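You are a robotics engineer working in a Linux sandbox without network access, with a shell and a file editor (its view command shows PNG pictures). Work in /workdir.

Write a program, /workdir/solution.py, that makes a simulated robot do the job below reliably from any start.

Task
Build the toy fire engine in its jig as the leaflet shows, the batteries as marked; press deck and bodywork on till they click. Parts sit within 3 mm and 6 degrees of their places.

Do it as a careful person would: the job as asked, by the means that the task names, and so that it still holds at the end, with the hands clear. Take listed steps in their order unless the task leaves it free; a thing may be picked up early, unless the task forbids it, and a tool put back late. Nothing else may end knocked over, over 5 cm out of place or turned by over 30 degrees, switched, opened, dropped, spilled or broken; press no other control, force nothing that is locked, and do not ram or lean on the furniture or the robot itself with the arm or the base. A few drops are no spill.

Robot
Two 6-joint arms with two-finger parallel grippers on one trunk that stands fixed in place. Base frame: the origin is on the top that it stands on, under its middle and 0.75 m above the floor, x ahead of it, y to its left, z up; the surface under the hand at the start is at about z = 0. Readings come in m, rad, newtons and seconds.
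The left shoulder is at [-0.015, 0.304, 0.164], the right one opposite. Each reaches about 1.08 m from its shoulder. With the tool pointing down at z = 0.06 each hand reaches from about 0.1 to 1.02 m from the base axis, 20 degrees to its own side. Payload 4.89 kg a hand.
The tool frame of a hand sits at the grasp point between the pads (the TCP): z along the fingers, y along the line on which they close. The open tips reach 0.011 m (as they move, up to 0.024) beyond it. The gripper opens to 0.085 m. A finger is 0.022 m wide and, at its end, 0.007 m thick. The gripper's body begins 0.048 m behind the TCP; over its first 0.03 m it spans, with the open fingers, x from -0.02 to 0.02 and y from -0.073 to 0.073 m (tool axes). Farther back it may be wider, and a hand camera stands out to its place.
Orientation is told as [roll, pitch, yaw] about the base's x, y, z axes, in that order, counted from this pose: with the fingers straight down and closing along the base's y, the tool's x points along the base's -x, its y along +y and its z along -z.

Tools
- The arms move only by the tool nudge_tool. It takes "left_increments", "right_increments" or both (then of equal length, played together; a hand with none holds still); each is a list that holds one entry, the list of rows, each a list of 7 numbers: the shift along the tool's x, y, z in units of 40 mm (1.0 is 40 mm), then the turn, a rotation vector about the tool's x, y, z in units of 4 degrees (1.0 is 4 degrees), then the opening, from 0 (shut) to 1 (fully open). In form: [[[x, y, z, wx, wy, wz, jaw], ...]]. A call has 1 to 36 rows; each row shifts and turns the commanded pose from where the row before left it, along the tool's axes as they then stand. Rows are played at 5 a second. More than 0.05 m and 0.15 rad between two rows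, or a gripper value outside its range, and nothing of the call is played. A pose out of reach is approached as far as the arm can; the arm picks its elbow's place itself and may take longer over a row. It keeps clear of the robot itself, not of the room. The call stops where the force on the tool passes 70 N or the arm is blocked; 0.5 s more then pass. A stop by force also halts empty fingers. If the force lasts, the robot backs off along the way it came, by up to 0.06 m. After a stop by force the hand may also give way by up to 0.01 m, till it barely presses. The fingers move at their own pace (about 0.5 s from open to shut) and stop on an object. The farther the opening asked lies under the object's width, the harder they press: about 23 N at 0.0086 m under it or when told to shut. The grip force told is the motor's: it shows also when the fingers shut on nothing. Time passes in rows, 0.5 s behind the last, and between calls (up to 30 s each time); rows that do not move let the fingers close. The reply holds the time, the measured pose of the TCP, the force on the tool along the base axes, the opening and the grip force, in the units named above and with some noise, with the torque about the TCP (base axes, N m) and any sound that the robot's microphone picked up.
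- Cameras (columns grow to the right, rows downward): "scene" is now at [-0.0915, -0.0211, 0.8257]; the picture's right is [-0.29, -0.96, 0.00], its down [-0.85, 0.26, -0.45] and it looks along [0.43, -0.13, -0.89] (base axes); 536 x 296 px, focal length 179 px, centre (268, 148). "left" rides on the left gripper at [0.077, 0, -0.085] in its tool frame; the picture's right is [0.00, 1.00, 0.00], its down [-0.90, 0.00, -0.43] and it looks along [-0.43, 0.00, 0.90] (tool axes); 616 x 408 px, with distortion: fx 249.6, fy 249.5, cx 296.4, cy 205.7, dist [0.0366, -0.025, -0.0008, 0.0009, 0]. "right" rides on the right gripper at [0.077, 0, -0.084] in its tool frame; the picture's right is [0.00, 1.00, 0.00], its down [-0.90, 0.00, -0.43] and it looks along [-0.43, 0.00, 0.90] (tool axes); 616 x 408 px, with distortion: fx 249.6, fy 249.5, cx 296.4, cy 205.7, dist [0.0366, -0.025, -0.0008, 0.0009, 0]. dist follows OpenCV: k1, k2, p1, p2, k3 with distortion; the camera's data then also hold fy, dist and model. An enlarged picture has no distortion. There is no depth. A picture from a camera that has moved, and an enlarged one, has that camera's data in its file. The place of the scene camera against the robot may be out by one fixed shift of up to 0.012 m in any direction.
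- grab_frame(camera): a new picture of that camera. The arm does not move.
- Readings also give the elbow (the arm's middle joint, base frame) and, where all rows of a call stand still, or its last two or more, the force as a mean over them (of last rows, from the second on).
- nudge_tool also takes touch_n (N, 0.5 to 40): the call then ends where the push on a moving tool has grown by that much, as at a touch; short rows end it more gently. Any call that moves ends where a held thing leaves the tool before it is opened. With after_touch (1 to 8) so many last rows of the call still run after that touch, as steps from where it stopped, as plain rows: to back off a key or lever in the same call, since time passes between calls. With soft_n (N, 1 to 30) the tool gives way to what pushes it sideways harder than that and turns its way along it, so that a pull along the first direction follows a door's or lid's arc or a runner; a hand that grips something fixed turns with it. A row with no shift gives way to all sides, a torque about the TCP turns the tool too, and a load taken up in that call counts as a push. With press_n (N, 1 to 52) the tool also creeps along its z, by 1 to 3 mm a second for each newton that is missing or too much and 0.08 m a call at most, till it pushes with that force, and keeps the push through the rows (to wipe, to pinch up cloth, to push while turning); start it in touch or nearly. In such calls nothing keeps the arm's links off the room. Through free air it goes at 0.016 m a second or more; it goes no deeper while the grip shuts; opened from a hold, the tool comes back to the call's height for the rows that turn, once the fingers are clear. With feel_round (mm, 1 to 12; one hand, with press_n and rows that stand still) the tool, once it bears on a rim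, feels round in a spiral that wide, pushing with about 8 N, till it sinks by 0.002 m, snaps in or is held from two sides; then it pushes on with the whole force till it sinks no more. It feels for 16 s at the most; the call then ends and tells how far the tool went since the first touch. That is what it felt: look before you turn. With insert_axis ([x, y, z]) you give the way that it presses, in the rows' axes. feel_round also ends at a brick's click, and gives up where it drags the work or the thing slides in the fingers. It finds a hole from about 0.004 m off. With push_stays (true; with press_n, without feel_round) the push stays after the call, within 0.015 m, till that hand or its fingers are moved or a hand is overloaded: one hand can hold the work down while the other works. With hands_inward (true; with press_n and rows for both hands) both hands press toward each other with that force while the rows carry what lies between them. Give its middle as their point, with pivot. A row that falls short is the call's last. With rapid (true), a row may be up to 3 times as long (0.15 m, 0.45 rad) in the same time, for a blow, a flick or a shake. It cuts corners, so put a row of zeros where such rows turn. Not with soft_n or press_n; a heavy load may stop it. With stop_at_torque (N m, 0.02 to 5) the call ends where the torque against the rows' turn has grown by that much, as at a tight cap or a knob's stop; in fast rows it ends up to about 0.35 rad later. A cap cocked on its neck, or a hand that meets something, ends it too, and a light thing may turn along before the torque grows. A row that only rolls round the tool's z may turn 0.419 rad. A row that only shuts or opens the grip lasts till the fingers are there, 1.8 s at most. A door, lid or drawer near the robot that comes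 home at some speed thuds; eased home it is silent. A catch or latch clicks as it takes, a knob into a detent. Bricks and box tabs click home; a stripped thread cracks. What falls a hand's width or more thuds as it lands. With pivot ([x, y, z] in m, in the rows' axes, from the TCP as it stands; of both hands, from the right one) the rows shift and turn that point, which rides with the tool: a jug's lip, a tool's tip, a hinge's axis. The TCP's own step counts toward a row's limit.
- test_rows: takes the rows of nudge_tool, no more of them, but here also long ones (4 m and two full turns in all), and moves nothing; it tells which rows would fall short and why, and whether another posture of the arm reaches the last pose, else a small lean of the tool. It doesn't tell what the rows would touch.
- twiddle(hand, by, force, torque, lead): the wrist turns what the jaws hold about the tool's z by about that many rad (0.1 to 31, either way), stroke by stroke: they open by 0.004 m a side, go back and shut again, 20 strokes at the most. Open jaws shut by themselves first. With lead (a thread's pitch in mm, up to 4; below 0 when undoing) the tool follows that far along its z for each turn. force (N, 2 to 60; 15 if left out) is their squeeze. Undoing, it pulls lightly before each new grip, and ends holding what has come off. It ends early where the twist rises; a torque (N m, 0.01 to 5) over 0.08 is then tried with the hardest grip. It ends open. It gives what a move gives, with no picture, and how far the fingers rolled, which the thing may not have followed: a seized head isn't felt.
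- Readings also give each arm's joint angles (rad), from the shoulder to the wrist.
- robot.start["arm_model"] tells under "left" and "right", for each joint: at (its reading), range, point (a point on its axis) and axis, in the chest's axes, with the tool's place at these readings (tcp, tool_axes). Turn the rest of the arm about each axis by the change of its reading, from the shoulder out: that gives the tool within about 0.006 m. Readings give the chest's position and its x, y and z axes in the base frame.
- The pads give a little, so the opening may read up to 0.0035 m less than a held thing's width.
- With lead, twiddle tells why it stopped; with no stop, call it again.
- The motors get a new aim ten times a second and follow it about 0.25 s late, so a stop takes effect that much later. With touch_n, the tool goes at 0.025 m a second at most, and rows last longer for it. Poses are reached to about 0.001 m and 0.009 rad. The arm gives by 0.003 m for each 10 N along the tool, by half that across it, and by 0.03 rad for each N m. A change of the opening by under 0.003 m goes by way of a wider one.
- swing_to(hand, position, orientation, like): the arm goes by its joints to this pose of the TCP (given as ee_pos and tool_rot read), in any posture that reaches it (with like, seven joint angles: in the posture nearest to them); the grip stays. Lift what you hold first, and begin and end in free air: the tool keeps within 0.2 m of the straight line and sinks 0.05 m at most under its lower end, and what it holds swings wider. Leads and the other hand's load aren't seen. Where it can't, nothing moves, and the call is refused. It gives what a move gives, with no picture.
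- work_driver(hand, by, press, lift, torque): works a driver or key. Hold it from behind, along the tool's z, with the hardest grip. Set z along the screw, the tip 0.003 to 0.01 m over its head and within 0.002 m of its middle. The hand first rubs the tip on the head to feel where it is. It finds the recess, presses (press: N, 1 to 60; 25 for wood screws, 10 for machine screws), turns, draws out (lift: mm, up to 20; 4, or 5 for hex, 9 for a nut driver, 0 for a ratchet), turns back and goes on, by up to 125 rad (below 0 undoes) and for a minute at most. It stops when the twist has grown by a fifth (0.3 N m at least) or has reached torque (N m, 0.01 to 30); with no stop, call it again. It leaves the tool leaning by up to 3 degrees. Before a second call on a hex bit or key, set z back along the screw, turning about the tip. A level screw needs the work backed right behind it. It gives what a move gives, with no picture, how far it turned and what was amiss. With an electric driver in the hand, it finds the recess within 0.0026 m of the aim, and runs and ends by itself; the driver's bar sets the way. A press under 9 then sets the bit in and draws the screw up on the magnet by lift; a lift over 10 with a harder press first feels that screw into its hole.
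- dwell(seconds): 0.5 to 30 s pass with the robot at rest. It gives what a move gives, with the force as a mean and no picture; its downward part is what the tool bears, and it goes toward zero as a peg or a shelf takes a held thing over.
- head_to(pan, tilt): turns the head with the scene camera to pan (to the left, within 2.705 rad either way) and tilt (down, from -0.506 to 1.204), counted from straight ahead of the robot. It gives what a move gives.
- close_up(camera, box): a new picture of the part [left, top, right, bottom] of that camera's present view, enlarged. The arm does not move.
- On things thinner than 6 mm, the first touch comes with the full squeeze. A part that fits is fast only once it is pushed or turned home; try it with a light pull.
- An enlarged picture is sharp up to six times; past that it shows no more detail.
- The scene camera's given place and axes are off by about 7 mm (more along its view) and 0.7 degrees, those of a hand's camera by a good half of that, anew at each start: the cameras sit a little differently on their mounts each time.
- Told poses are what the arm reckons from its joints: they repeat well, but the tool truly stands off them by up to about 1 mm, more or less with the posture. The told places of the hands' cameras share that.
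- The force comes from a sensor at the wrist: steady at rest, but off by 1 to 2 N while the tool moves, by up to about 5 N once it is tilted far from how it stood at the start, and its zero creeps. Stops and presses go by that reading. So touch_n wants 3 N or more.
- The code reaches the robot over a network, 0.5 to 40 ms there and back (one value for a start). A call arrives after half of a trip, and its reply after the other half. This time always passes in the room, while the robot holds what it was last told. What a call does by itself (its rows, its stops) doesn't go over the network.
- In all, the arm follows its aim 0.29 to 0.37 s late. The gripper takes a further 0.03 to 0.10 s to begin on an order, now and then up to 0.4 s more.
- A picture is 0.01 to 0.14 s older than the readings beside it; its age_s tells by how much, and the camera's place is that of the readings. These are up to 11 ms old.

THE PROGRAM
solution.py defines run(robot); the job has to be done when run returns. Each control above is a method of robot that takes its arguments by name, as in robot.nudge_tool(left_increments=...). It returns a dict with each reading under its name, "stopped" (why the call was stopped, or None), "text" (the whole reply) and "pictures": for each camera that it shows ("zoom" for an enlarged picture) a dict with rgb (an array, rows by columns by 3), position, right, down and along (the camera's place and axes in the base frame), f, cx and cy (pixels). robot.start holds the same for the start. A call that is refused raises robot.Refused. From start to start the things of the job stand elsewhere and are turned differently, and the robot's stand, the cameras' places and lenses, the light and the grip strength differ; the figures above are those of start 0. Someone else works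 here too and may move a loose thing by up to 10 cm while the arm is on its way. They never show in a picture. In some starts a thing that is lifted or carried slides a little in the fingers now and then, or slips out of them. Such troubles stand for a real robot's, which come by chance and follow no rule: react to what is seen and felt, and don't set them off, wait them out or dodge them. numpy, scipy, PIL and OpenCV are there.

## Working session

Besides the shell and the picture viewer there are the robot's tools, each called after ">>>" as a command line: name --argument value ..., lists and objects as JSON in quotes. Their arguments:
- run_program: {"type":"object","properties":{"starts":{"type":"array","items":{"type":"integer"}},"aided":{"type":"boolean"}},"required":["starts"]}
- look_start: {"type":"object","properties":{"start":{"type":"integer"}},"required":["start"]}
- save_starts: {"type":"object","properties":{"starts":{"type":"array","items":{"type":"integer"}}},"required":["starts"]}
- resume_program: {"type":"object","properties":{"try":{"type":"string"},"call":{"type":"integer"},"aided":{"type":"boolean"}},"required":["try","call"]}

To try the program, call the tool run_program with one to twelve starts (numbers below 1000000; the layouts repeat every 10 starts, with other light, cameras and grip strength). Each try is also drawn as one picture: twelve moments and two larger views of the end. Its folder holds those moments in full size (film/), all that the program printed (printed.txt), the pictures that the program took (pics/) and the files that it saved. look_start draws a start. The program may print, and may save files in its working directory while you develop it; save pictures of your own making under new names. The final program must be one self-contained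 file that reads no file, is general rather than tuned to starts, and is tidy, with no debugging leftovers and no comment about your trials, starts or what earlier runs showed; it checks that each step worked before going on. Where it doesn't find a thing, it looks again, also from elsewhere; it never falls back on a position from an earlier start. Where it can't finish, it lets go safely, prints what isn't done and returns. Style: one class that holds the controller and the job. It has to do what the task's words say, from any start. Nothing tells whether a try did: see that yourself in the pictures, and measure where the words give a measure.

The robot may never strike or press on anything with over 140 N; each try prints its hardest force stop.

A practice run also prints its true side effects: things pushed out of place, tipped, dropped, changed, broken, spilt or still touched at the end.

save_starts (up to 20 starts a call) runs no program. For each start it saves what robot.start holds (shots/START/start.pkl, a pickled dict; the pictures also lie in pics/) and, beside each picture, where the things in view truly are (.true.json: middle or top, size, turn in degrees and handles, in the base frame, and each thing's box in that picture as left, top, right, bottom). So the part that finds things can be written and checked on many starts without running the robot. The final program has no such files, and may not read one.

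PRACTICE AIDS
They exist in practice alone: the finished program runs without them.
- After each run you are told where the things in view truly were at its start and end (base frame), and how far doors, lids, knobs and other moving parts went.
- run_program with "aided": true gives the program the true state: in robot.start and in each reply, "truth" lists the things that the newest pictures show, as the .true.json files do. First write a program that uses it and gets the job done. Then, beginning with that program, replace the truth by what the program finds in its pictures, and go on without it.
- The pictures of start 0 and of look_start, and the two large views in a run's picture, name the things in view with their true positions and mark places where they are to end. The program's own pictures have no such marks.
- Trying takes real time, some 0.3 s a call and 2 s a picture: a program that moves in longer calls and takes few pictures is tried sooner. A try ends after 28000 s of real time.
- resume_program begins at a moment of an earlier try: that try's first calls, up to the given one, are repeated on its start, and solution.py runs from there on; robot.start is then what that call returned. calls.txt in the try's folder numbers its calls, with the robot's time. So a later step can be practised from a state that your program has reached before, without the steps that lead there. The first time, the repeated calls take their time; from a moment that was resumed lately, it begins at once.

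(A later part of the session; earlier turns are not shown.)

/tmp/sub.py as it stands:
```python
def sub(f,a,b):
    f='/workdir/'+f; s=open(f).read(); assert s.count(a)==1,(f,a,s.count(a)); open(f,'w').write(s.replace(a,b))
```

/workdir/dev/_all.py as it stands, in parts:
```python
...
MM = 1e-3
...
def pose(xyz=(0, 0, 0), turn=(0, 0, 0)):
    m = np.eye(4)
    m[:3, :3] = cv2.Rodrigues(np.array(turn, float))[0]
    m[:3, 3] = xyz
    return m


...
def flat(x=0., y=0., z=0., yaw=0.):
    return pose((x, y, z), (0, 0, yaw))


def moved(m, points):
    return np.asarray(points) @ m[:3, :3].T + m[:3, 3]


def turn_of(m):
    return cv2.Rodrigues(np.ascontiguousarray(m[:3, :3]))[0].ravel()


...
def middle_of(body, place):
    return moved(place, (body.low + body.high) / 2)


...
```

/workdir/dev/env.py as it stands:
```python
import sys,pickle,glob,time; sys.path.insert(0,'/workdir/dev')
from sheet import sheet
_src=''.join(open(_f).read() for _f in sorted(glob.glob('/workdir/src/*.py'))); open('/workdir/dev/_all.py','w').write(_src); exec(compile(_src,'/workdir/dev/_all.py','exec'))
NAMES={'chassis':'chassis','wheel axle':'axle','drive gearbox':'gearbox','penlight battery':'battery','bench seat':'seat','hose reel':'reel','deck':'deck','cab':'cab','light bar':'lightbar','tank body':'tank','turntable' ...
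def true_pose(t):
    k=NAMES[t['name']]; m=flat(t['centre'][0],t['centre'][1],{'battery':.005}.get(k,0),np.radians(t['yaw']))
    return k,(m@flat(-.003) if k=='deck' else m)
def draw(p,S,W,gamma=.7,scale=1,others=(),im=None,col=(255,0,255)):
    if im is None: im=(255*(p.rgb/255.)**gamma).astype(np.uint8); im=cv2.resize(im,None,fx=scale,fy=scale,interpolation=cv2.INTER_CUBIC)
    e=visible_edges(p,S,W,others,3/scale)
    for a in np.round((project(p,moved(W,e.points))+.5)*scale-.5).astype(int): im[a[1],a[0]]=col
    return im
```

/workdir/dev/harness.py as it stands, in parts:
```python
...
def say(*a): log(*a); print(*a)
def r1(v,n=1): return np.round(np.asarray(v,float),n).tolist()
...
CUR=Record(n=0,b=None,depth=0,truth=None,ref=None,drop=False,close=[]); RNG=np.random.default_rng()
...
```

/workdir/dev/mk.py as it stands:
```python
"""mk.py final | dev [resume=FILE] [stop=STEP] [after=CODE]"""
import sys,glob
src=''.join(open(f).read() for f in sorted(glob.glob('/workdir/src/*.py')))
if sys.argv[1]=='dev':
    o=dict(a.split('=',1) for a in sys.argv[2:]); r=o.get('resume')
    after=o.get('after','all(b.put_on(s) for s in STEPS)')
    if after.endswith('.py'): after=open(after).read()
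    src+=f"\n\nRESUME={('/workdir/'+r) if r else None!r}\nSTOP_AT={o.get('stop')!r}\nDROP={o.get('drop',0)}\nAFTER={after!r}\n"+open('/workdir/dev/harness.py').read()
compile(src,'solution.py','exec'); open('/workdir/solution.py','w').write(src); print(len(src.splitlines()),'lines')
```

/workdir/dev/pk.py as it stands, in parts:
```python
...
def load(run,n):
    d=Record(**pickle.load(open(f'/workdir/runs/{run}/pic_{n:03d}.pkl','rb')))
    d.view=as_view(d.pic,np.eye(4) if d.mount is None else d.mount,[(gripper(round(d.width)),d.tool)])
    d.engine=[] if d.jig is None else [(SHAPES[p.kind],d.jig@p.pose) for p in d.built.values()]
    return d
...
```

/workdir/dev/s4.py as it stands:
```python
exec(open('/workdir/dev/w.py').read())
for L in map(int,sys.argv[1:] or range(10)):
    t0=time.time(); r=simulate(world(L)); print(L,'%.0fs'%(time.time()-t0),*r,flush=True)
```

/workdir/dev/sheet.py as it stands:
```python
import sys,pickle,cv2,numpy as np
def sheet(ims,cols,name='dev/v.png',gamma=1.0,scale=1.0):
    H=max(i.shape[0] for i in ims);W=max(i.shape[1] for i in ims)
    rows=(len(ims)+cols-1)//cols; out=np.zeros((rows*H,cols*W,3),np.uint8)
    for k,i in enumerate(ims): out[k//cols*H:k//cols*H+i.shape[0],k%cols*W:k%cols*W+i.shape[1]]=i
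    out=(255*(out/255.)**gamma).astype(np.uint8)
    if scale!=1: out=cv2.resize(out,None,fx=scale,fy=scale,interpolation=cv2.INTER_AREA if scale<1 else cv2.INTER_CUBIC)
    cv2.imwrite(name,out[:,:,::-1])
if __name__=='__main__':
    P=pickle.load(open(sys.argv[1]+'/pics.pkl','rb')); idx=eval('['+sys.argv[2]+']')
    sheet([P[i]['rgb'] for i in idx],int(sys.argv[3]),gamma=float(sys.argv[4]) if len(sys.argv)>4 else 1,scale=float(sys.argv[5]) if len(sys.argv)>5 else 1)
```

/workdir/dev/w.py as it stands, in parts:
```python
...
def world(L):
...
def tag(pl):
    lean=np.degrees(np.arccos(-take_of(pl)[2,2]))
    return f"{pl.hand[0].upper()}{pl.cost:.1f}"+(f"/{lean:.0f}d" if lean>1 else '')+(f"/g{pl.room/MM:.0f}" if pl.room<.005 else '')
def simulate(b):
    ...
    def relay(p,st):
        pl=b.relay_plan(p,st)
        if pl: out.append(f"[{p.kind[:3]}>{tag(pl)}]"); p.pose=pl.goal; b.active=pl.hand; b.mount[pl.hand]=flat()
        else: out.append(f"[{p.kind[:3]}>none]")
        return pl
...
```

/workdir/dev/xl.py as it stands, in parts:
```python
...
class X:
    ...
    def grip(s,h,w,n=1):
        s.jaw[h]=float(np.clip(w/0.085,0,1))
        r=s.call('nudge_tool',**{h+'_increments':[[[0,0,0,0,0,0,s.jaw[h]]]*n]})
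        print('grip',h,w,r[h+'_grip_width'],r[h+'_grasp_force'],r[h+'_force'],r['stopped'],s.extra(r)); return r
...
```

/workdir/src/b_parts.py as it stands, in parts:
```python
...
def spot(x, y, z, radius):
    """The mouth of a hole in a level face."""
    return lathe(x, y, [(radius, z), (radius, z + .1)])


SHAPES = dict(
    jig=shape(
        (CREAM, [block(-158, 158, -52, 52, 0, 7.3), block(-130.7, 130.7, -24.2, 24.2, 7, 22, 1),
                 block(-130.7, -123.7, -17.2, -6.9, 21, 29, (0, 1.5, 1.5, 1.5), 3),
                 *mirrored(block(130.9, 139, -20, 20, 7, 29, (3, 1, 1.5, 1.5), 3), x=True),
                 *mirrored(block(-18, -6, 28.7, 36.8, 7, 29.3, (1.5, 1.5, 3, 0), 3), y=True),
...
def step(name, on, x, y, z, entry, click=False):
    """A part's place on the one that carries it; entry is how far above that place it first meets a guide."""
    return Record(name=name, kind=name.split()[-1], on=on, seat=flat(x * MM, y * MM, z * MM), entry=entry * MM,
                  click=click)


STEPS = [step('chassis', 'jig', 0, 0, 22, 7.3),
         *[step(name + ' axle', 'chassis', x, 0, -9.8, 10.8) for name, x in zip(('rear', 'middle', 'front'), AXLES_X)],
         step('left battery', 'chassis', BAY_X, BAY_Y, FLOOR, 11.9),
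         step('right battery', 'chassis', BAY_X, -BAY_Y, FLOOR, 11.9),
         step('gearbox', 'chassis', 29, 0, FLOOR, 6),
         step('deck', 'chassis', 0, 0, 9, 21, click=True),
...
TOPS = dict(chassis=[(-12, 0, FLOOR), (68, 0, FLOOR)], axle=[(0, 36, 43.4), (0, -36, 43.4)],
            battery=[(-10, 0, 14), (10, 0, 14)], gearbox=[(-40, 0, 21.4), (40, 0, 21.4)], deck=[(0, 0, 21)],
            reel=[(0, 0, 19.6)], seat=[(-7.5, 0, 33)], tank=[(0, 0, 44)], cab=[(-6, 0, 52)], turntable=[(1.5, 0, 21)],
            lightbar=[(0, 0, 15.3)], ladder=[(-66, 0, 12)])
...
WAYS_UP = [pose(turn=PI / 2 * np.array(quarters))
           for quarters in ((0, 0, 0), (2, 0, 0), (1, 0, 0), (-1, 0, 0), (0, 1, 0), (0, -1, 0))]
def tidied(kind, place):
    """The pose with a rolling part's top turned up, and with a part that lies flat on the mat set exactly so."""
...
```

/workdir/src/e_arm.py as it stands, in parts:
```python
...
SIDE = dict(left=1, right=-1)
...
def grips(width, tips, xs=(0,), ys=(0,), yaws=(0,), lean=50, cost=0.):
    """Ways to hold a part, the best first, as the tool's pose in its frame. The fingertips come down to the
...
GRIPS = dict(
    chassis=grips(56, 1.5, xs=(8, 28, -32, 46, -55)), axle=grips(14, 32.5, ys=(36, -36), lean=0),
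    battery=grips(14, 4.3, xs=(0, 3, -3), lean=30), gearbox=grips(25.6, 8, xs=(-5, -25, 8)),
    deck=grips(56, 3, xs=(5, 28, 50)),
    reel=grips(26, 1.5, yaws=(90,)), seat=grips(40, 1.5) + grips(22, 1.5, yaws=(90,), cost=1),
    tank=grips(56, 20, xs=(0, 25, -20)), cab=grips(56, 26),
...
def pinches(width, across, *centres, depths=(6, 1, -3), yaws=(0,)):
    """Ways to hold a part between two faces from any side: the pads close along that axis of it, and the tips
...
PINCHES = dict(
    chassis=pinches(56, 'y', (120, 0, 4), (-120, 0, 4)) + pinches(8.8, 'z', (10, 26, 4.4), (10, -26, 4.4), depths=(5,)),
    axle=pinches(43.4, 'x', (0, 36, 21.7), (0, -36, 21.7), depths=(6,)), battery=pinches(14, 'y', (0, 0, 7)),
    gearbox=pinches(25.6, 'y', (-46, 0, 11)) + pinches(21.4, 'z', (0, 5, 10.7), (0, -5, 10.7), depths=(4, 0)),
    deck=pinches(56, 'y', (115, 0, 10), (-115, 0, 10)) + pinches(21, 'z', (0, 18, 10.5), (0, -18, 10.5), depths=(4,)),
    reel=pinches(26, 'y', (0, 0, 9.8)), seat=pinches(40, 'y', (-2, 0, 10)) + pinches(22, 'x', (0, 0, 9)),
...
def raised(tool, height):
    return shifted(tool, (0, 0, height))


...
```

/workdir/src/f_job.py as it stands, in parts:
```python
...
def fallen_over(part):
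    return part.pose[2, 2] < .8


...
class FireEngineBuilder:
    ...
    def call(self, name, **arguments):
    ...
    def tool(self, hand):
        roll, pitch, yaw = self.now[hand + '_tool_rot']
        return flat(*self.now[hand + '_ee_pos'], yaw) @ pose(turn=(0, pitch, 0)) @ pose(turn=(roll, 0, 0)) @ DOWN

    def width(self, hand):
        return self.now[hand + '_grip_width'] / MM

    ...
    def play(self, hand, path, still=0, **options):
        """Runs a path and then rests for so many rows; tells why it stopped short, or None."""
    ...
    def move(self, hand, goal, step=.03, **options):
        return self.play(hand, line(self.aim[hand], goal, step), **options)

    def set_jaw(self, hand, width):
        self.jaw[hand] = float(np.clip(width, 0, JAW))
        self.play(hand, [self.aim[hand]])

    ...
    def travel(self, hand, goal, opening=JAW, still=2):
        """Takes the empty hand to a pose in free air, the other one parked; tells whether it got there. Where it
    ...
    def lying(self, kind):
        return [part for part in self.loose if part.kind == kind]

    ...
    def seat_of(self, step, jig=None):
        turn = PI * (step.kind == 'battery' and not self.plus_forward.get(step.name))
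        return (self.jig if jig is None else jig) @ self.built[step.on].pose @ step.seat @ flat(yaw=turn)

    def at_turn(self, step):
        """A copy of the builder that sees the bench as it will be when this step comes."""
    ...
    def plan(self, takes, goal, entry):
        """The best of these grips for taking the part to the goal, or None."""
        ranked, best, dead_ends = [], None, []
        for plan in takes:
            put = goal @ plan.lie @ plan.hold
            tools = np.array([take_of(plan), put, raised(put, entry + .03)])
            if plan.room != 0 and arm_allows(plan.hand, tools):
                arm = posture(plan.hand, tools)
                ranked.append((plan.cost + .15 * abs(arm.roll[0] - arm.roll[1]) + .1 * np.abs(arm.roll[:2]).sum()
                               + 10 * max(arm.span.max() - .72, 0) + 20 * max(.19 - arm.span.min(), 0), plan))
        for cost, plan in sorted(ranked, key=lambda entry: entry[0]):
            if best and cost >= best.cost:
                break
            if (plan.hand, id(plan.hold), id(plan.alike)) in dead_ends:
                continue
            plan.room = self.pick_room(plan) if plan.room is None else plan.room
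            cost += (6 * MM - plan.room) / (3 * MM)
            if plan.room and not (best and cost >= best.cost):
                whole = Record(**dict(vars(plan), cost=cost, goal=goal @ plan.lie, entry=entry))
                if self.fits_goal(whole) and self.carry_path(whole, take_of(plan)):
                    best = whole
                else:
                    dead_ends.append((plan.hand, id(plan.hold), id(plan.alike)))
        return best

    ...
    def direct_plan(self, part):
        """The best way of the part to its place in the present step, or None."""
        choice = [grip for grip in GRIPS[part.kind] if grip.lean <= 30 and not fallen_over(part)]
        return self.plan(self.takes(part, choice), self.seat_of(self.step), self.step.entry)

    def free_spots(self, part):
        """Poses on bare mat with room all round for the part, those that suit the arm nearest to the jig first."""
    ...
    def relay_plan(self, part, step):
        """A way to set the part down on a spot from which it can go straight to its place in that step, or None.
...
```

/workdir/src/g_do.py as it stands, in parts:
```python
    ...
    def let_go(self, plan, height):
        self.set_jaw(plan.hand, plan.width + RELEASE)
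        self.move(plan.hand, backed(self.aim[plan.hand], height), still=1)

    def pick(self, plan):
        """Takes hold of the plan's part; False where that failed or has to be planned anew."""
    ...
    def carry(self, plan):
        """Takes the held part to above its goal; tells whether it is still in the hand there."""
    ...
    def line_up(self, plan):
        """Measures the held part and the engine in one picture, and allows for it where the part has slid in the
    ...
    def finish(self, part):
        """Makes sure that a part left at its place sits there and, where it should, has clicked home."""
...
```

```bash
cd /workdir; export OMP_NUM_THREADS=1 OPENBLAS_NUM_THREADS=1; python - <<'E'
import re
s=open('dev/w.py').read()
s=s.replace("pl=b.relay_plan(p,st)","pl=b.relay_plan(p,st)")
open('dev/w.py','w').write(s)
E
cat > dev/s8.py <<'E'
exec(open('/workdir/dev/w.py').read())
rng=np.random.default_rng(int(sys.argv[1]))
for kind in sys.argv[2:] or list(PINCHES):
    out=[]
    for w in (1,2,4):
        L=rng.integers(10); st=[s for s in STEPS if s.kind==kind][0]; b=world(L).at_turn(st); p=b.lying(kind)[0]; S=SHAPES[kind]
        spots=b.free_spots(p); sp=spots[rng.integers(len(spots)//2)]
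        W=flat(yaw=rng.uniform(0,7))@WAYS_UP[w] if kind in('reel','turntable') or w==1 else WAYS_UP[w]
        W=sp@W@pose(-middle_of(S,flat())); p.pose=tidied(kind,raised(W,-moved(W,S.corners)[:,2].min()))
        t0=time.time(); pl=b.relay_plan(p,st) if fallen_over(p) else 0
        out.append(f"w{w}L{L}:"+('-' if pl==0 else f"NONE{np.round(sp[:2,3],2)}" if pl is None else f"{tag(pl)} w{pl.width:.0f} put{np.degrees(np.arccos(-(pl.goal@pl.hold)[2,2])):.0f} tilt{np.degrees(norm(turn_of(pl.lie))):.0f}")+f" {time.time()-t0:.0f}s")
    print(kind,' | '.join(out),flush=True)
E
(python dev/s8.py 0 > /tmp/o8.txt 2>&1 &) ; timeout 550 python dev/s4.py; cat /tmp/o8.txt
```

```text
0 5s True [dec>R3.2/20d] cha:R0.9 axl:R0.2 axl:R0.3 axl:R0.2 bat:R0.4 bat:R0.4 gea:L3.3 dec:R2.3 ree:R0.1 ree:R0.1 sea:R0.6 tan:R0.6 cab:R0.6 tur:R0.4 lig:R0.3 lad:R0.4
1 11s True [ree>R2.3/10d] [lig>L4.4/10d] cha:L0.2 axl:L0.1 axl:L0.4 axl:R2.0 bat:R0.4 bat:R0.4 gea:R1.0 dec:R0.9 ree:R0.1 ree:R0.2 sea:R0.6 tan:R0.6 cab:R0.8 tur:R0.5 lig:R0.8 lad:R0.4
2 4s True cha:R0.9/10d axl:R0.2 axl:R0.4 axl:R0.9 bat:R0.6 bat:R1.7/10d gea:R0.7 dec:R0.7 ree:R0.3 ree:R0.9/10d sea:R1.7 tan:R0.2 cab:R0.1 tur:R1.0/g5 lig:R0.3 lad:R0.1
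3 15s True [ree>L6.3/30d/g2] cha:L3.2/20d axl:L0.2 axl:L0.2 axl:L1.4/15d bat:L0.3 bat:L0.5 gea:L0.2 dec:L2.1/20d ree:L0.1 ree:L1.2/10d sea:L3.8/20d tan:L0.2 cab:L2.8/20d tur:L0.7 lig:L0.4 lad:L0.5
4 5s True cha:R0.8 axl:R0.3 axl:R0.4 axl:R0.3 bat:R0.4 bat:R0.4 gea:R0.8 dec:R0.6 ree:R0.1 ree:L3.3 sea:R2.2 tan:R1.5/10d cab:R0.5 tur:R0.4 lig:R0.2 lad:R0.4
5 5s True cha:R5.2/10d axl:R0.9 axl:L1.7 axl:L0.4 bat:L0.3 bat:L0.5 gea:L4.1/20d/g4 dec:L0.6 ree:L0.1 ree:L0.3 sea:L0.5 tan:L0.2 cab:L2.1/20d tur:L1.3/10d lig:L0.5 lad:L0.2
6 19s True [lad>R9.7/40d/g4] cha:R1.0 axl:R0.2 axl:R0.3 axl:R0.3 bat:R0.5 bat:R0.4 gea:R3.3/10d/g1 dec:R0.9 ree:R0.1 ree:R3.5/20d/g2 sea:R0.5 tan:R0.7 cab:R2.3/20d tur:R0.4 lig:R0.2 lad:R2.6/20d
7 10s True [sea>R3.9/20d/g2] [dec>R0.9/10d] cha:R2.6/20d axl:R0.3 axl:R0.3 axl:R0.2 bat:R1.1 [bat>R0.5] bat:R4.8/30d gea:R1.2 dec:R1.6 ree:R0.2 ree:R1.8/10d sea:R0.3 tan:R0.9/10d cab:R0.5 tur:R0.8 lig:R0.3 lad:R3.4/20d
8 9s True [lad>L3.2] cha:L0.7 axl:L0.3 axl:L0.3 axl:R1.8 bat:R0.5 bat:R0.3 gea:R1.6 dec:R1.6/10d ree:R0.1 ree:R0.1 sea:L4.4/10d tan:R2.0 cab:R0.2 tur:R0.3 lig:R2.1/10d/g3 lad:R0.6
9 5s True [cha>L3.3] cha:R2.3 axl:R0.4 axl:R0.4 axl:R0.7 bat:R0.7 bat:R1.7/10d gea:R0.3 dec:R0.1 ree:R0.4 ree:R1.6/10d sea:R1.5/10d tan:R0.1 cab:R0.7 tur:R0.5 lig:R0.3 lad:R0.6
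chassis w1L8:R21.0/60d w56 put50 tilt70 2s | w2L3:L9.0/40d w9 put70 tilt20 1s | w4L0:R6.5/60d w56 put30 tilt0 1s
axle w1L1:- 0s | w2L5:L5.5/50d w43 put40 tilt0 1s | w4L9:- 0s
battery w1L6:- 0s | w2L2:- 0s | w4L6:R6.5/50d w14 put40 tilt0 1s
gearbox w1L3:R29.7/20d w26 put60 tilt100 1s | w2L7:R10.6/10d w21 put60 tilt30 1s | w4L8:R5.6/30d w26 put60 tilt0 1s
deck w1L0:R20.4/50d/g2 w56 put70 tilt60 3s | w2L0:R8.8/30d w21 put70 tilt20 0s | w4L4:R6.2/30d w56 put60 tilt0 1s
reel w1L4:- 0s | w2L0:R7.5/10d w26 put70 tilt10 2s | w4L2:R7.5/10d w26 put70 tilt10 1s
seat w1L4:R18.0/50d w22 put70 tilt60 1s | w2L3:R8.7/50d w22 put40 tilt0 1s | w4L9:R7.6/20d w40 put60 tilt10 1s
tank w1L8:R23.3/20d w56 put70 tilt90 3s | w2L8:R9.8/20d w44 put70 tilt20 1s | w4L5:R8.0/40d w56 put50 tilt0 2s
cab w1L8:R16.2/60d w62 put70 tilt50 1s | w2L4:R4.5/20d w62 put70 tilt0 1s | w4L7:R5.9/70d w56 put20 tilt0 1s
turntable w1L0:R18.0/50d w38 put70 tilt60 11s | w2L6:R10.4/41d w38 put50 tilt10 1s | w4L7:R7.9/10d w38 put70 tilt10 2s
```

```bash
cd /workdir; export OMP_NUM_THREADS=1 OPENBLAS_NUM_THREADS=1; cat > /tmp/e2.py <<'E'
from sub import sub
sub('src/e_arm.py',"""    gearbox=pinches(25.6, 'y', (-46, 0, 11)) + pinches(21.4, 'z', (0, 5, 10.7), (0, -5, 10.7), depths=(4, 0)),""",
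"""    gearbox=(pinches(25.6, 'y', (-48, 0, 10)) + pinches(19.6, 'y', (48, 0, 10))
             + pinches(21.4, 'z', (0, 5, 10.7), (0, -5, 10.7), depths=(4, 0))),""")
sub('src/f_job.py',"""+ 10 * max(arm.span.max() - .72, 0) + 20 * max(.19 - arm.span.min(), 0), plan))""","""+ 10 * max(arm.span.max() - .72, 0) + 20 * max(.19 - arm.span.min(), 0)
                               + 4 * (1 + put[2, 2]) ** 2, plan))""")
E
PYTHONPATH=/tmp python /tmp/e2.py; ls runs/014_start4/state*|tail -2; tail -3 /tmp/o8.txt; cat > /tmp/after.py <<'E'
b.step=STEPS[-1]; b.snaps=5; b.pops=0; CUR.n=396
for h in SIDE: b.aim[h]=b.tool(h)
b.jaw['right']=b.width('right'); part=b.loose[0]; part.pose=b.seat_of(b.step)
b.snaps=6; b.pops=1
def pull(label):
    take=part.pose@GRIPS['ladder'][0].hold
    take=min((part.pose@g.hold for g in grips(26,2.5,xs=(-64,),lean=0)),key=lambda t:norm(t-b.aim['right']))
    b.travel('right',raised(take,.05),40); b.move('right',take,touch_n=4,still=1); b.set_jaw('right',16)
    b.move('right',raised(take,6*MM),step=.001,touch_n=4); say(label,'rose',r1((b.tool('right')[2,3]-take[2,3])/MM),b.now['right_force'],b.snaps,b.pops)
    b.play('right',[b.aim['right']],still=3); say(b.now['right_force'])
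    b.move('right',raised(take,1.5*MM),step=.001); b.set_jaw('right',32); b.move('right',raised(take,.05)); say(b.snaps,b.pops)
pull('after pop')
say(b.finish(part),b.snaps,b.pops)
pull('after press')
E
python dev/mk.py dev resume=runs/014_start4/state_382.pkl after=/tmp/after.py
```

```text
runs/014_start4/state_362.pkl
runs/014_start4/state_382.pkl
tank w1L8:R23.3/20d w56 put70 tilt90 3s | w2L8:R9.8/20d w44 put70 tilt20 1s | w4L5:R8.0/40d w56 put50 tilt0 2s
cab w1L8:R16.2/60d w62 put70 tilt50 1s | w2L4:R4.5/20d w62 put70 tilt0 1s | w4L7:R5.9/70d w56 put20 tilt0 1s
turntable w1L0:R18.0/50d w38 put70 tilt60 11s | w2L6:R10.4/41d w38 put50 tilt10 1s | w4L7:R7.9/10d w38 put70 tilt10 2s
1910 lines
```

>>> resume_program --try "014_start4" --call 396 --aided true

```text
start 4: the program ran to its end; ended at 539 s after 0 calls; force stops 0; side effects: none; picture: runs/015_start4/film.png
truly, at the start (base frame, m): chassis middle [0.179, 0.112, 0.015], turned 78.0 degrees; wheel axle middle [0.259, 0.176, 0.022], turned -12.0 degrees; wheel axle middle [0.453, 0.227, 0.022], turned -55.0 degrees; wheel axle middle [0.374, -0.092, 0.022], turned 177.0 degrees; drive gearbox middle [0.16, -0.119, 0.011], turned 85.0 degrees; penlight battery middle [0.46, -0.107, 0.012], turned -6.0 degrees; penlight battery middle [0.455, -0.153, 0.012], turned -6.0 degrees; bench seat middle [0.468, -0.616, 0.017], turned 167.0 degrees; hose reel middle [0.21, -0.262, 0.01], turned -176.0 degrees; hose reel middle [0.46, 0.018, 0.01], turned 165.0 degrees; deck middle [0.354, -0.63, 0.018], turned -84.0 degrees; cab middle [0.413, -0.356, 0.029], turned 37.0 degrees; light bar middle [0.384, -0.273, 0.008], turned -99.0 degrees; tank body middle [0.086, -0.622, 0.029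], turned 111.0 degrees; turntable middle [0.446, -0.713, 0.012], turned -110.0 degrees; ladder middle [0.488, -0.383, 0.006], turned -90.0 degrees
truly, at the end (base frame, m): chassis middle [0.276, -0.28, 0.037], turned -90.0 degrees; wheel axle middle [0.276, -0.238, 0.034], turned -90.0 degrees; wheel axle middle [0.276, -0.166, 0.034], turned -90.0 degrees; wheel axle middle [0.276, -0.38, 0.034], turned 90.0 degrees; penlight battery middle [0.262, -0.203, 0.033], turned 90.0 degrees; penlight battery middle [0.289, -0.202, 0.033], turned -90.0 degrees; hose reel middle [0.261, -0.169, 0.062], turned -176.0 degrees; hose reel middle [0.29, -0.169, 0.062], turned 134.0 degrees; deck middle [0.276, -0.283, 0.049], turned -90.0 degrees; cab middle [0.275, -0.379, 0.081], turned -90.0 degrees; light bar middle [0.275, -0.392, 0.112], turned -90.0 degrees; tank body middle [0.276, -0.273, 0.081], turned -90.0 degrees; turntable middle [0.276, -0.223, 0.108], turned -90.0 degrees; ladder middle [0.276, -0.291, 0.116], turned -90.0 degrees; battery rest middle [0.457, -0.131, 0.004], turned -96.0 degrees; leaflet middle [0.63, -0.27, 0.133], turned -89.0 degrees
Traceback (most recent call last):
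  File "solution.py", line 1907, in run
    exec(AFTER,globals(),dict(b=b))
    ~~~~^^^^^^^^^^^^^^^^^^^^^^^^^^^
  File "<string>", line 12, in <module>
  File "<string>", line 6, in pull
NameError: name 'part' is not defined

calls 396 t 538.6 wall 0
```

```bash
cd /workdir; sed -i 's/exec(AFTER,globals(),dict(b=b))/exec(AFTER,dict(globals(),b=b))/' dev/harness.py; python dev/mk.py dev resume=runs/014_start4/state_382.pkl after=/tmp/after.py
```

```text
1910 lines
```

>>> resume_program --try "014_start4" --call 396 --aided true

```text
start 4: the program ran to its end; ended at 582 s after 31 calls; force stops 0; side effects: none; picture: runs/016_start4/film.png
truly, at the start (base frame, m): chassis middle [0.179, 0.112, 0.015], turned 78.0 degrees; wheel axle middle [0.259, 0.176, 0.022], turned -12.0 degrees; wheel axle middle [0.453, 0.227, 0.022], turned -55.0 degrees; wheel axle middle [0.374, -0.092, 0.022], turned 177.0 degrees; drive gearbox middle [0.16, -0.119, 0.011], turned 85.0 degrees; penlight battery middle [0.46, -0.107, 0.012], turned -6.0 degrees; penlight battery middle [0.455, -0.153, 0.012], turned -6.0 degrees; bench seat middle [0.468, -0.616, 0.017], turned 167.0 degrees; hose reel middle [0.21, -0.262, 0.01], turned -176.0 degrees; hose reel middle [0.46, 0.018, 0.01], turned 165.0 degrees; deck middle [0.354, -0.63, 0.018], turned -84.0 degrees; cab middle [0.413, -0.356, 0.029], turned 37.0 degrees; light bar middle [0.384, -0.273, 0.008], turned -99.0 degrees; tank body middle [0.086, -0.622, 0.029], turned 111.0 degrees; turntable middle [0.446, -0.713, 0.012], turned -110.0 degrees; ladder middle [0.488, -0.383, 0.006], turned -90.0 degrees
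truly, at the end (base frame, m): chassis middle [0.275, -0.28, 0.037], turned -90.0 degrees; wheel axle middle [0.275, -0.238, 0.034], turned -90.0 degrees; wheel axle middle [0.276, -0.166, 0.034], turned -90.0 degrees; wheel axle middle [0.275, -0.381, 0.034], turned 90.0 degrees; hose reel middle [0.261, -0.169, 0.062], turned -176.0 degrees; hose reel middle [0.29, -0.169, 0.062], turned 134.0 degrees; deck middle [0.275, -0.283, 0.049], turned -90.0 degrees; cab middle [0.275, -0.379, 0.081], turned -90.0 degrees; light bar middle [0.275, -0.392, 0.112], turned -90.0 degrees; tank body middle [0.275, -0.273, 0.081], turned -90.0 degrees; turntable middle [0.275, -0.223, 0.11], turned -90.0 degrees; ladder middle [0.275, -0.291, 0.117], turned -90.0 degrees; battery rest middle [0.457, -0.131, 0.004], turned -96.0 degrees; wheel rest middle [0.365, 0.055, 0.005], turned -90.0 degrees; leaflet middle [0.63, -0.27, 0.133], turned -89.0 degrees
after pop rose 5.8 [-0.2, 0.0, 0.1] 6 1
[-0.2, 0.2, 0.5]
6 1
416 heard: pop | stopped in row 5 (right hand): the force on the tool changed by as much as wa
pressed ladder True 1 -> 1 418
True 7 2
after press rose 5.9 [-0.2, -0.4, -0.2] 7 2
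[0.0, -0.5, -0.4]
7 2
calls 427 t 581.8 wall 52
```

```bash
cd /workdir; cut -c1-200 runs/016_start4/log.txt; python - <<'E'
import pickle,glob
for f in sorted(glob.glob('/workdir/runs/016_start4/pic_*.pkl'))+['/workdir/runs/014_start4/pic_402.pkl','/workdir/runs/014_start4/pic_392.pkl']:
    exec(open('/workdir/dev/env.py').read()) if 'Record' not in globals() else 0
    d=pickle.load(open(f,'rb')); print(f[-7:],[(t['name'],t['centre'],t['tilt']) for t in d['truth'] if t['name'] in('ladder','turntable','tank body')])
E
```

```text
398 t539.9 nudge r 3  (276.2,-226.7,185.4 y-90.1) F [0.1, -0.4, 0.4] w40.0 g0 
399 t542.7 nudge r 3 {'touch_n': 4} (275.8,-227.1,136.6 y-90.1) F [0.1, 0.2, 0.7] w40.0 g0 
400 t543.8 nudge r 1  (275.8,-227.1,137.1 y-90.1) F [0.1, -0.1, 2.5] w26.0 g42 
401 t545.6 nudge r 6 {'touch_n': 4} (275.6,-227.0,142.2 y-90.1) F [-0.2, 0.0, 0.1] w26.0 g42 
after pop rose 5.8 [-0.2, 0.0, 0.1] 6 1
402 t547.0 nudge r 4  (275.6,-227.1,142.2 y-90.1) F [-0.2, 0.2, 0.5] w26.0 g42 
[-0.2, 0.2, 0.5]
403 t548.7 nudge r 5  (275.5,-227.2,138.1 y-90.1) F [0.1, -0.2, 2.1] w26.0 g42 
404 t550.0 nudge r 1  (275.5,-227.2,138.0 y-90.1) F [-0.1, -0.4, 0.7] w32.5 g0 
405 t551.0 nudge r 2  (275.2,-227.3,186.2 y-90.1) F [-0.2, -0.5, 0.3] w32.5 g0 
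6 1
407 t553.1 nudge r 4  (275.6,-285.7,212.1 y-90.0) F [-0.3, 0.2, 0.0] w85.3 g0 
408 close_up right
410 t555.2 nudge r 7  (310.7,-323.8,199.3 y-90.1) F [-0.1, 0.6, 0.8] w85.3 g0 
411 close_up right
   fit 408 engine d [0.4, 0.4, 0.2] [-0.0, -0.0, 0.1] q 0.52
   fit 411 engine d [0.2, 0.3, 0.3] [-0.0, 0.0, 0.2] q 0.37
   fit 408 411 ladder d [0.5, 0.3, 0.8] [-0.5, 0.5, 0.2] q 0.59
   fit 408 411 ladder d [0.6, 0.2, 0.8] [-0.7, 0.2, 0.3] q 0.46
   fit 408 411 ladder d [0.5, 0.3, 0.9] [-0.7, 0.4, 0.2] q 0.49
   fit 408 411 ladder d [0.5, 0.4, 0.8] [-0.6, 0.5, 0.2] q 0.50
   fit 408 411 ladder d [0.5, 0.4, 0.7] [-0.5, 0.5, 0.1] q 0.49
   TRUE seated ladder [-0.1, 0.2, 1.0] yaw -0.0 tilt 1
413 t560.0 nudge r 7  (276.1,-224.9,195.6 y-90.5) F [0.1, -0.5, 0.6] w0.0 g36 
414 t562.1 nudge r 2 {'touch_n': 5} (275.4,-224.9,161.3 y-90.0) F [-0.3, -0.1, 1.1] w0.0 g36 
415 t564.8 nudge r 11 {'touch_n': 6} (275.6,-224.4,146.1 y-90.0) F [-0.5, -0.4, 1.9] w0.0 g36 stopped in row 11 (right hand): TOUCH
416 t566.3 nudge r 5 {'touch_n': 14} (275.6,-224.5,146.0 y-90.0) F [-0.3, -0.5, 2.0] w0.0 g35 heard: pop | stopped in row 5 (right hand): TOUCH
417 t568.3 nudge r 8 {'touch_n': 28} (276.3,-224.5,145.9 y-90.3) F [-0.7, -0.2, 2.8] w0.0 g34 heard: snap | stopped in row 7 (right hand): TOUCH
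418 t569.5 nudge r 3  (275.0,-225.0,195.5 y-90.3) F [0.3, -0.4, 0.1] w0.0 g35 
pressed ladder True 1 -> 1 418
True 7 2
420 t570.8 nudge r 3  (275.3,-226.4,185.9 y-89.8) F [0.0, -0.3, 0.7] w40.0 g0 
421 t573.6 nudge r 3 {'touch_n': 4} (275.5,-227.2,137.0 y-89.8) F [0.0, -0.3, 1.3] w40.0 g0 
422 t574.7 nudge r 1  (275.7,-227.2,137.3 y-90.3) F [1.0, -0.1, 1.7] w26.0 g42 
423 t576.5 nudge r 6 {'touch_n': 4} (275.5,-227.4,142.3 y-90.3) F [-0.2, -0.4, -0.2] w26.0 g42 
after press rose 5.9 [-0.2, -0.4, -0.2] 7 2
424 t578.0 nudge r 4  (275.5,-227.4,142.2 y-90.3) F [0.0, -0.5, -0.4] w26.0 g42 
[0.0, -0.5, -0.4]
425 t579.7 nudge r 5  (275.5,-226.9,138.6 y-90.3) F [-0.2, -0.7, 2.1] w26.0 g42 
426 t580.7 nudge r 1  (275.5,-226.9,138.5 y-90.3) F [-0.5, -0.5, 0.9] w32.5 g0 
427 t581.8 nudge r 2  (275.1,-227.4,186.6 y-90.3) F [-0.1, -0.2, 0.6] w32.5 g0 
7 2
calls 427 t 581.8 wall 52
408.pkl [('tank body', [0.276, -0.273, 0.081], 0), ('turntable', [0.275, -0.223, 0.11], 1), ('ladder', [0.276, -0.291, 0.117], 1)]
411.pkl [('tank body', [0.276, -0.273, 0.081], 0), ('turntable', [0.275, -0.223, 0.11], 1), ('ladder', [0.276, -0.291, 0.117], 1)]
402.pkl [('tank body', [0.276, -0.273, 0.081], 0), ('turntable', [0.276, -0.223, 0.108], 0), ('ladder', [0.276, -0.291, 0.116], 0)]
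392.pkl [('tank body', [0.276, -0.273, 0.081], 0), ('turntable', [0.276, -0.223, 0.108], 0), ('ladder', [0.275, -0.29, 0.135], 0)]
```

```bash
cd /workdir; cat > /tmp/lib.py <<'E'
H='right'
def heard(): return ' '.join(l for l in b.now['text'].splitlines() if l.startswith('heard'))
def zs():
    b.call('grab_frame',camera=H); return [(t['name'][:4],round(t['centre'][2]*1000),t['tilt']) for t in CUR.truth if t['name'] in('ladder','turntable','tank body')]
def place(name): return b.jig@b.built[name].pose if name in b.built else b.seat_of([s for s in STEPS if s.name==name][0])
def push(name,forces,top=None,w=0):
    x,y,z=top or TOPS[name][0]; spot=min((place(name)@g.hold for g in grips(w,z,(x,),(y,),(0,),0)),key=lambda t:norm(t-b.aim[H]))
    b.travel(H,raised(spot,.04),w); b.move(H,raised(spot,8*MM),still=1); out=[]
    for f in forces:
        b.move(H,raised(spot,-(2+f/2)*MM),touch_n=f,step=.001); out.append((f,r1((b.tool(H)[2,3]-spot[2,3])/MM),heard()))
    b.move(H,raised(spot,.04),still=1); say('push',name,out,heard(),zs())
def pull(name,forces,grip,rise=4,back=2.5):
    take=min((place(name)@g.hold for g in grip),key=lambda t:norm(t-b.aim[H])); w=grip[0].width; out=[]
    b.travel(H,raised(take,.05),w+12); b.move(H,take,touch_n=4,still=1); b.set_jaw(H,w+3); b.set_jaw(H,w-10); out.append(heard())
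    for f in forces:
        st=b.move(H,raised(take,(rise+f/3)*MM),step=.001,touch_n=f); out.append((f,r1((b.tool(H)[2,3]-take[2,3])/MM),bool(st),heard()))
        if not st or 'pop' in heard(): break
    z=zs()
    if b.tool(H)[2,3]-take[2,3]>back*MM: b.move(H,raised(take,back*MM),step=.001,still=1)
    out.append(heard()); b.set_jaw(H,w+6); out.append(heard()); b.move(H,raised(take,.05)); say('pull',name,out,z,zs())
TT=grips(38,2,lean=0); LD=grips(26,2.5,xs=(-64,),lean=0)
def bring(short):
    plan=b.direct_plan(b.lying(b.step.kind)[0]); assert b.pick(plan) and b.carry(plan); put=b.line_up(plan)
    b.move(H,raised(put,10*MM),still=1); st=b.move(H,raised(put,short*MM),touch_n=3,step=.001,still=1); say('bring',r1((b.tool(H)[2,3]-put[2,3])/MM),bool(st),heard()); b.let_go(plan,.04); say(heard(),zs())
E
cat /tmp/lib.py > /tmp/after.py; cat >> /tmp/after.py <<'E'
b.step=STEPS[-1]
push('turntable',(6,14,28))
pull('turntable',(3,6,10,16,25),TT)
push('turntable',(3,4,6,14,28))
pull('turntable',(3,),TT)
bring(3)
push('ladder',(3,4,6))
pull('ladder',(3,),LD)
push('ladder',(6,14,28))
pull('ladder',(3,6,10,16,25),LD)
E
python dev/mk.py dev resume=runs/014_start4/state_382.pkl after=/tmp/after.py
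```

```text
1910 lines
```

>>> resume_program --try "014_start4" --call 382 --aided true

```text
start 4: the program ran to its end; ended at 636 s after 94 calls; force stops 0; side effects: none; picture: runs/017_start4/film.png
truly, at the start (base frame, m): chassis middle [0.179, 0.112, 0.015], turned 78.0 degrees; wheel axle middle [0.259, 0.176, 0.022], turned -12.0 degrees; wheel axle middle [0.453, 0.227, 0.022], turned -55.0 degrees; wheel axle middle [0.374, -0.092, 0.022], turned 177.0 degrees; drive gearbox middle [0.16, -0.119, 0.011], turned 85.0 degrees; penlight battery middle [0.46, -0.107, 0.012], turned -6.0 degrees; penlight battery middle [0.455, -0.153, 0.012], turned -6.0 degrees; bench seat middle [0.468, -0.616, 0.017], turned 167.0 degrees; hose reel middle [0.21, -0.262, 0.01], turned -176.0 degrees; hose reel middle [0.46, 0.018, 0.01], turned 165.0 degrees; deck middle [0.354, -0.63, 0.018], turned -84.0 degrees; cab middle [0.413, -0.356, 0.029], turned 37.0 degrees; light bar middle [0.384, -0.273, 0.008], turned -99.0 degrees; tank body middle [0.086, -0.622, 0.029], turned 111.0 degrees; turntable middle [0.446, -0.713, 0.012], turned -110.0 degrees; ladder middle [0.488, -0.383, 0.006], turned -90.0 degrees
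truly, at the end (base frame, m): chassis middle [0.276, -0.28, 0.037], turned -90.0 degrees; wheel axle middle [0.276, -0.238, 0.034], turned -90.0 degrees; wheel axle middle [0.276, -0.166, 0.034], turned -90.0 degrees; wheel axle middle [0.276, -0.381, 0.034], turned 90.0 degrees; penlight battery middle [0.262, -0.203, 0.033], turned 90.0 degrees; penlight battery middle [0.29, -0.202, 0.033], turned -90.0 degrees; hose reel middle [0.261, -0.169, 0.062], turned -176.0 degrees; hose reel middle [0.29, -0.169, 0.062], turned 134.0 degrees; deck middle [0.276, -0.283, 0.049], turned -90.0 degrees; cab middle [0.275, -0.379, 0.081], turned -90.0 degrees; light bar middle [0.275, -0.392, 0.112], turned -90.0 degrees; tank body middle [0.275, -0.273, 0.082], turned -90.0 degrees; turntable middle [0.275, -0.223, 0.109], turned -90.0 degrees; ladder middle [0.276, -0.291, 0.117], turned -90.0 degrees; battery rest middle [0.457, -0.131, 0.004], turned -96.0 degrees; wheel rest middle [0.365, 0.055, 0.005], turned -90.0 degrees
387 heard: pop | stopped in row 8 (right hand): the force on the tool changed by as much as wa
push turntable [(6, 0.1, ''), (14, -0.1, 'heard: pop'), (28, -0.1, '')]  [('tank', 81, 0), ('turn', 108, 0), ('ladd', 6, 0)]
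pull turntable ['', (3, 4.3, False, ''), '', ''] [('tank', 85, 0), ('turn', 112, 0), ('ladd', 6, 0)] [('tank', 82, 0), ('turn', 109, 0), ('ladd', 6, 0)]
push turntable [(3, 0.2, ''), (4, -0.0, ''), (6, -0.1, ''), (14, -0.2, ''), (28, -0.2, '')]  [('tank', 81, 0), ('turn', 108, 0), ('ladd', 6, 0)]
pull turntable ['', (3, 4.3, False, ''), '', ''] [('tank', 86, 0), ('turn', 113, 0), ('ladd', 6, 0)] [('tank', 82, 0), ('turn', 109, 0), ('ladd', 6, 0)]
bring 2.7 False 
 [('tank', 82, 0), ('turn', 109, 0), ('ladd', 119, 0)]
push ladder [(3, 1.5, 'heard: snap'), (4, 0.9, ''), (6, -0.0, '')]  [('tank', 81, 0), ('turn', 108, 0), ('ladd', 116, 0)]
pull ladder ['', (3, 4.0, False, ''), '', ''] [('tank', 85, 0), ('turn', 112, 0), ('ladd', 120, 0)] [('tank', 82, 0), ('turn', 109, 0), ('ladd', 117, 0)]
push ladder [(6, -0.2, ''), (14, -0.2, ''), (28, -0.3, '')]  [('tank', 81, 0), ('turn', 108, 0), ('ladd', 116, 0)]
pull ladder ['', (3, 4.6, False, ''), '', ''] [('tank', 85, 0), ('turn', 112, 0), ('ladd', 120, 0)] [('tank', 82, 0), ('turn', 109, 0), ('ladd', 117, 0)]
calls 476 t 635.6 wall 181
```

```bash
cd /workdir; sed -i 's/touch_n=f,step=.001); out/touch_n=f,step=.0005); out/; s/b.move(H,raised(spot,8\*MM),still=1)/b.move(H,raised(spot,4*MM),still=1)/' /tmp/lib.py; cat /tmp/lib.py > /tmp/after.py; cat >> /tmp/after.py <<'E'
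b.step=STEPS[-1]
TANK=dict(top=(0,0,44),w=30); TURN=dict(top=(1,0,14),w=30); CAB=dict(top=(-10,0,52),w=30)
push('turntable',(6,9,12,16),**TURN)
push('tank',(3,5,8,11),**TANK)
pull('turntable',(3,6,10,16),TT)
push('turntable',(3,5),**TURN)
push('tank',(3,5),**TANK)
bring(3)
push('ladder',(3,5,7,9,12,16))
pull('ladder',(3,),LD)
push('ladder',(3,5))
push('turntable',(3,5),**TURN)
push('tank',(3,5),**TANK)
pull('ladder',(3,),LD)
push('lightbar',(5,7,9,12,16))
push('cab',(3,5,9,16),**CAB)
say(b.snaps,b.pops)
E
python dev/mk.py dev resume=runs/014_start4/state_382.pkl after=/tmp/after.py
```

```text
1910 lines
```

>>> resume_program --try "014_start4" --call 382 --aided true

```text
start 4: the program ran to its end; ended at 694 s after 130 calls; force stops 0; side effects: none; picture: runs/018_start4/film.png
truly, at the start (base frame, m): chassis middle [0.179, 0.112, 0.015], turned 78.0 degrees; wheel axle middle [0.259, 0.176, 0.022], turned -12.0 degrees; wheel axle middle [0.453, 0.227, 0.022], turned -55.0 degrees; wheel axle middle [0.374, -0.092, 0.022], turned 177.0 degrees; drive gearbox middle [0.16, -0.119, 0.011], turned 85.0 degrees; penlight battery middle [0.46, -0.107, 0.012], turned -6.0 degrees; penlight battery middle [0.455, -0.153, 0.012], turned -6.0 degrees; bench seat middle [0.468, -0.616, 0.017], turned 167.0 degrees; hose reel middle [0.21, -0.262, 0.01], turned -176.0 degrees; hose reel middle [0.46, 0.018, 0.01], turned 165.0 degrees; deck middle [0.354, -0.63, 0.018], turned -84.0 degrees; cab middle [0.413, -0.356, 0.029], turned 37.0 degrees; light bar middle [0.384, -0.273, 0.008], turned -99.0 degrees; tank body middle [0.086, -0.622, 0.029], turned 111.0 degrees; turntable middle [0.446, -0.713, 0.012], turned -110.0 degrees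; ladder middle [0.488, -0.383, 0.006], turned -90.0 degrees
truly, at the end (base frame, m): wheel axle middle [0.275, -0.238, 0.034], turned -90.0 degrees; wheel axle middle [0.275, -0.166, 0.034], turned -90.0 degrees; wheel axle middle [0.276, -0.38, 0.034], turned 90.0 degrees; hose reel middle [0.262, -0.169, 0.062], turned -176.0 degrees; hose reel middle [0.29, -0.169, 0.062], turned 135.0 degrees; deck middle [0.276, -0.283, 0.049], turned -90.0 degrees; cab middle [0.275, -0.379, 0.081], turned -90.0 degrees; light bar middle [0.275, -0.392, 0.112], turned -90.0 degrees; tank body middle [0.276, -0.273, 0.081], turned -90.0 degrees; turntable middle [0.276, -0.223, 0.11], turned -90.0 degrees; ladder middle [0.276, -0.291, 0.117], turned -90.0 degrees; battery rest middle [0.457, -0.131, 0.004], turned -96.0 degrees; leaflet middle [0.63, -0.27, 0.133], turned -89.0 degrees
387 heard: pop | stopped in row 9 (right hand): the force on the tool changed by as much as wa
push turntable [(6, -0.2, ''), (9, -0.3, 'heard: pop'), (12, -0.3, ''), (16, -0.2, '')]  [('tank', 81, 0), ('turn', 108, 0), ('ladd', 6, 0)]
push tank [(3, -0.0, ''), (5, -0.1, 'heard: snap'), (8, -0.1, ''), (11, -0.1, '')]  [('tank', 81, 0), ('turn', 108, 0), ('ladd', 6, 0)]
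406 heard: pop | stopped in row 4 (right hand): the force on the tool changed by as much as wa
pull turntable ['', (3, 0.5, True, 'heard: pop'), 'heard: pop', ''] [('tank', 81, 0), ('turn', 109, 0), ('ladd', 6, 0)] [('tank', 81, 0), ('turn', 110, 0), ('ladd', 6, 0)]
push turntable [(3, 1.0, ''), (5, -0.2, 'heard: snap')]  [('tank', 81, 0), ('turn', 108, 0), ('ladd', 6, 0)]
push tank [(3, -0.1, ''), (5, -0.1, '')]  [('tank', 81, 0), ('turn', 108, 0), ('ladd', 6, 0)]
slid ladder 435 [-1.3, 0.0, -10.2] [0.0, 8.5, -0.0]
bring 2.5 False 
 [('tank', 81, 0), ('turn', 108, 0), ('ladd', 118, 0)]
448 heard: pop | stopped in row 11 (right hand): the force on the tool changed by as much as w
push ladder [(3, 0.8, 'heard: snap'), (5, 0.2, ''), (7, 0.2, ''), (9, 0.2, ''), (12, 0.1, 'heard: pop'), (16, 0.1, '')]  [('tank', 81, 0), ('turn', 108, 0), ('ladd', 116, 0)]
pull ladder ['', (3, 4.4, False, ''), '', ''] [('tank', 85, 0), ('turn', 112, 0), ('ladd', 120, 0)] [('tank', 82, 0), ('turn', 109, 0), ('ladd', 117, 0)]
push ladder [(3, 0.6, ''), (5, 0.5, '')]  [('tank', 82, 0), ('turn', 109, 0), ('ladd', 117, 0)]
push turntable [(3, 0.6, ''), (5, 0.3, '')]  [('tank', 82, 0), ('turn', 109, 0), ('ladd', 117, 0)]
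push tank [(3, 1.2, ''), (5, -0.1, 'heard: snap')]  [('tank', 81, 0), ('turn', 108, 0), ('ladd', 116, 0)]
489 heard: pop | stopped in row 4 (right hand): the force on the tool changed by as much as wa
pull ladder ['', (3, 1.2, True, 'heard: pop'), 'heard: pop', ''] [('tank', 81, 0), ('turn', 109, 0), ('ladd', 117, 0)] [('tank', 81, 0), ('turn', 110, 1), ('ladd', 117, 1)]
500 heard: pop | stopped in row 11 (right hand): the force on the tool changed by as much as w
push lightbar [(5, -0.1, ''), (7, -0.1, ''), (9, -0.1, ''), (12, -0.2, 'heard: pop'), (16, -0.2, '')]  [('tank', 81, 0), ('turn', 110, 1), ('ladd', 117, 1)]
push cab [(3, 0.2, 'heard: snap'), (5, 0.2, ''), (9, 0.2, ''), (16, 0.1, '')]  [('tank', 81, 0), ('turn', 110, 1), ('ladd', 117, 1)]
5 5
calls 512 t 693.9 wall 290
```

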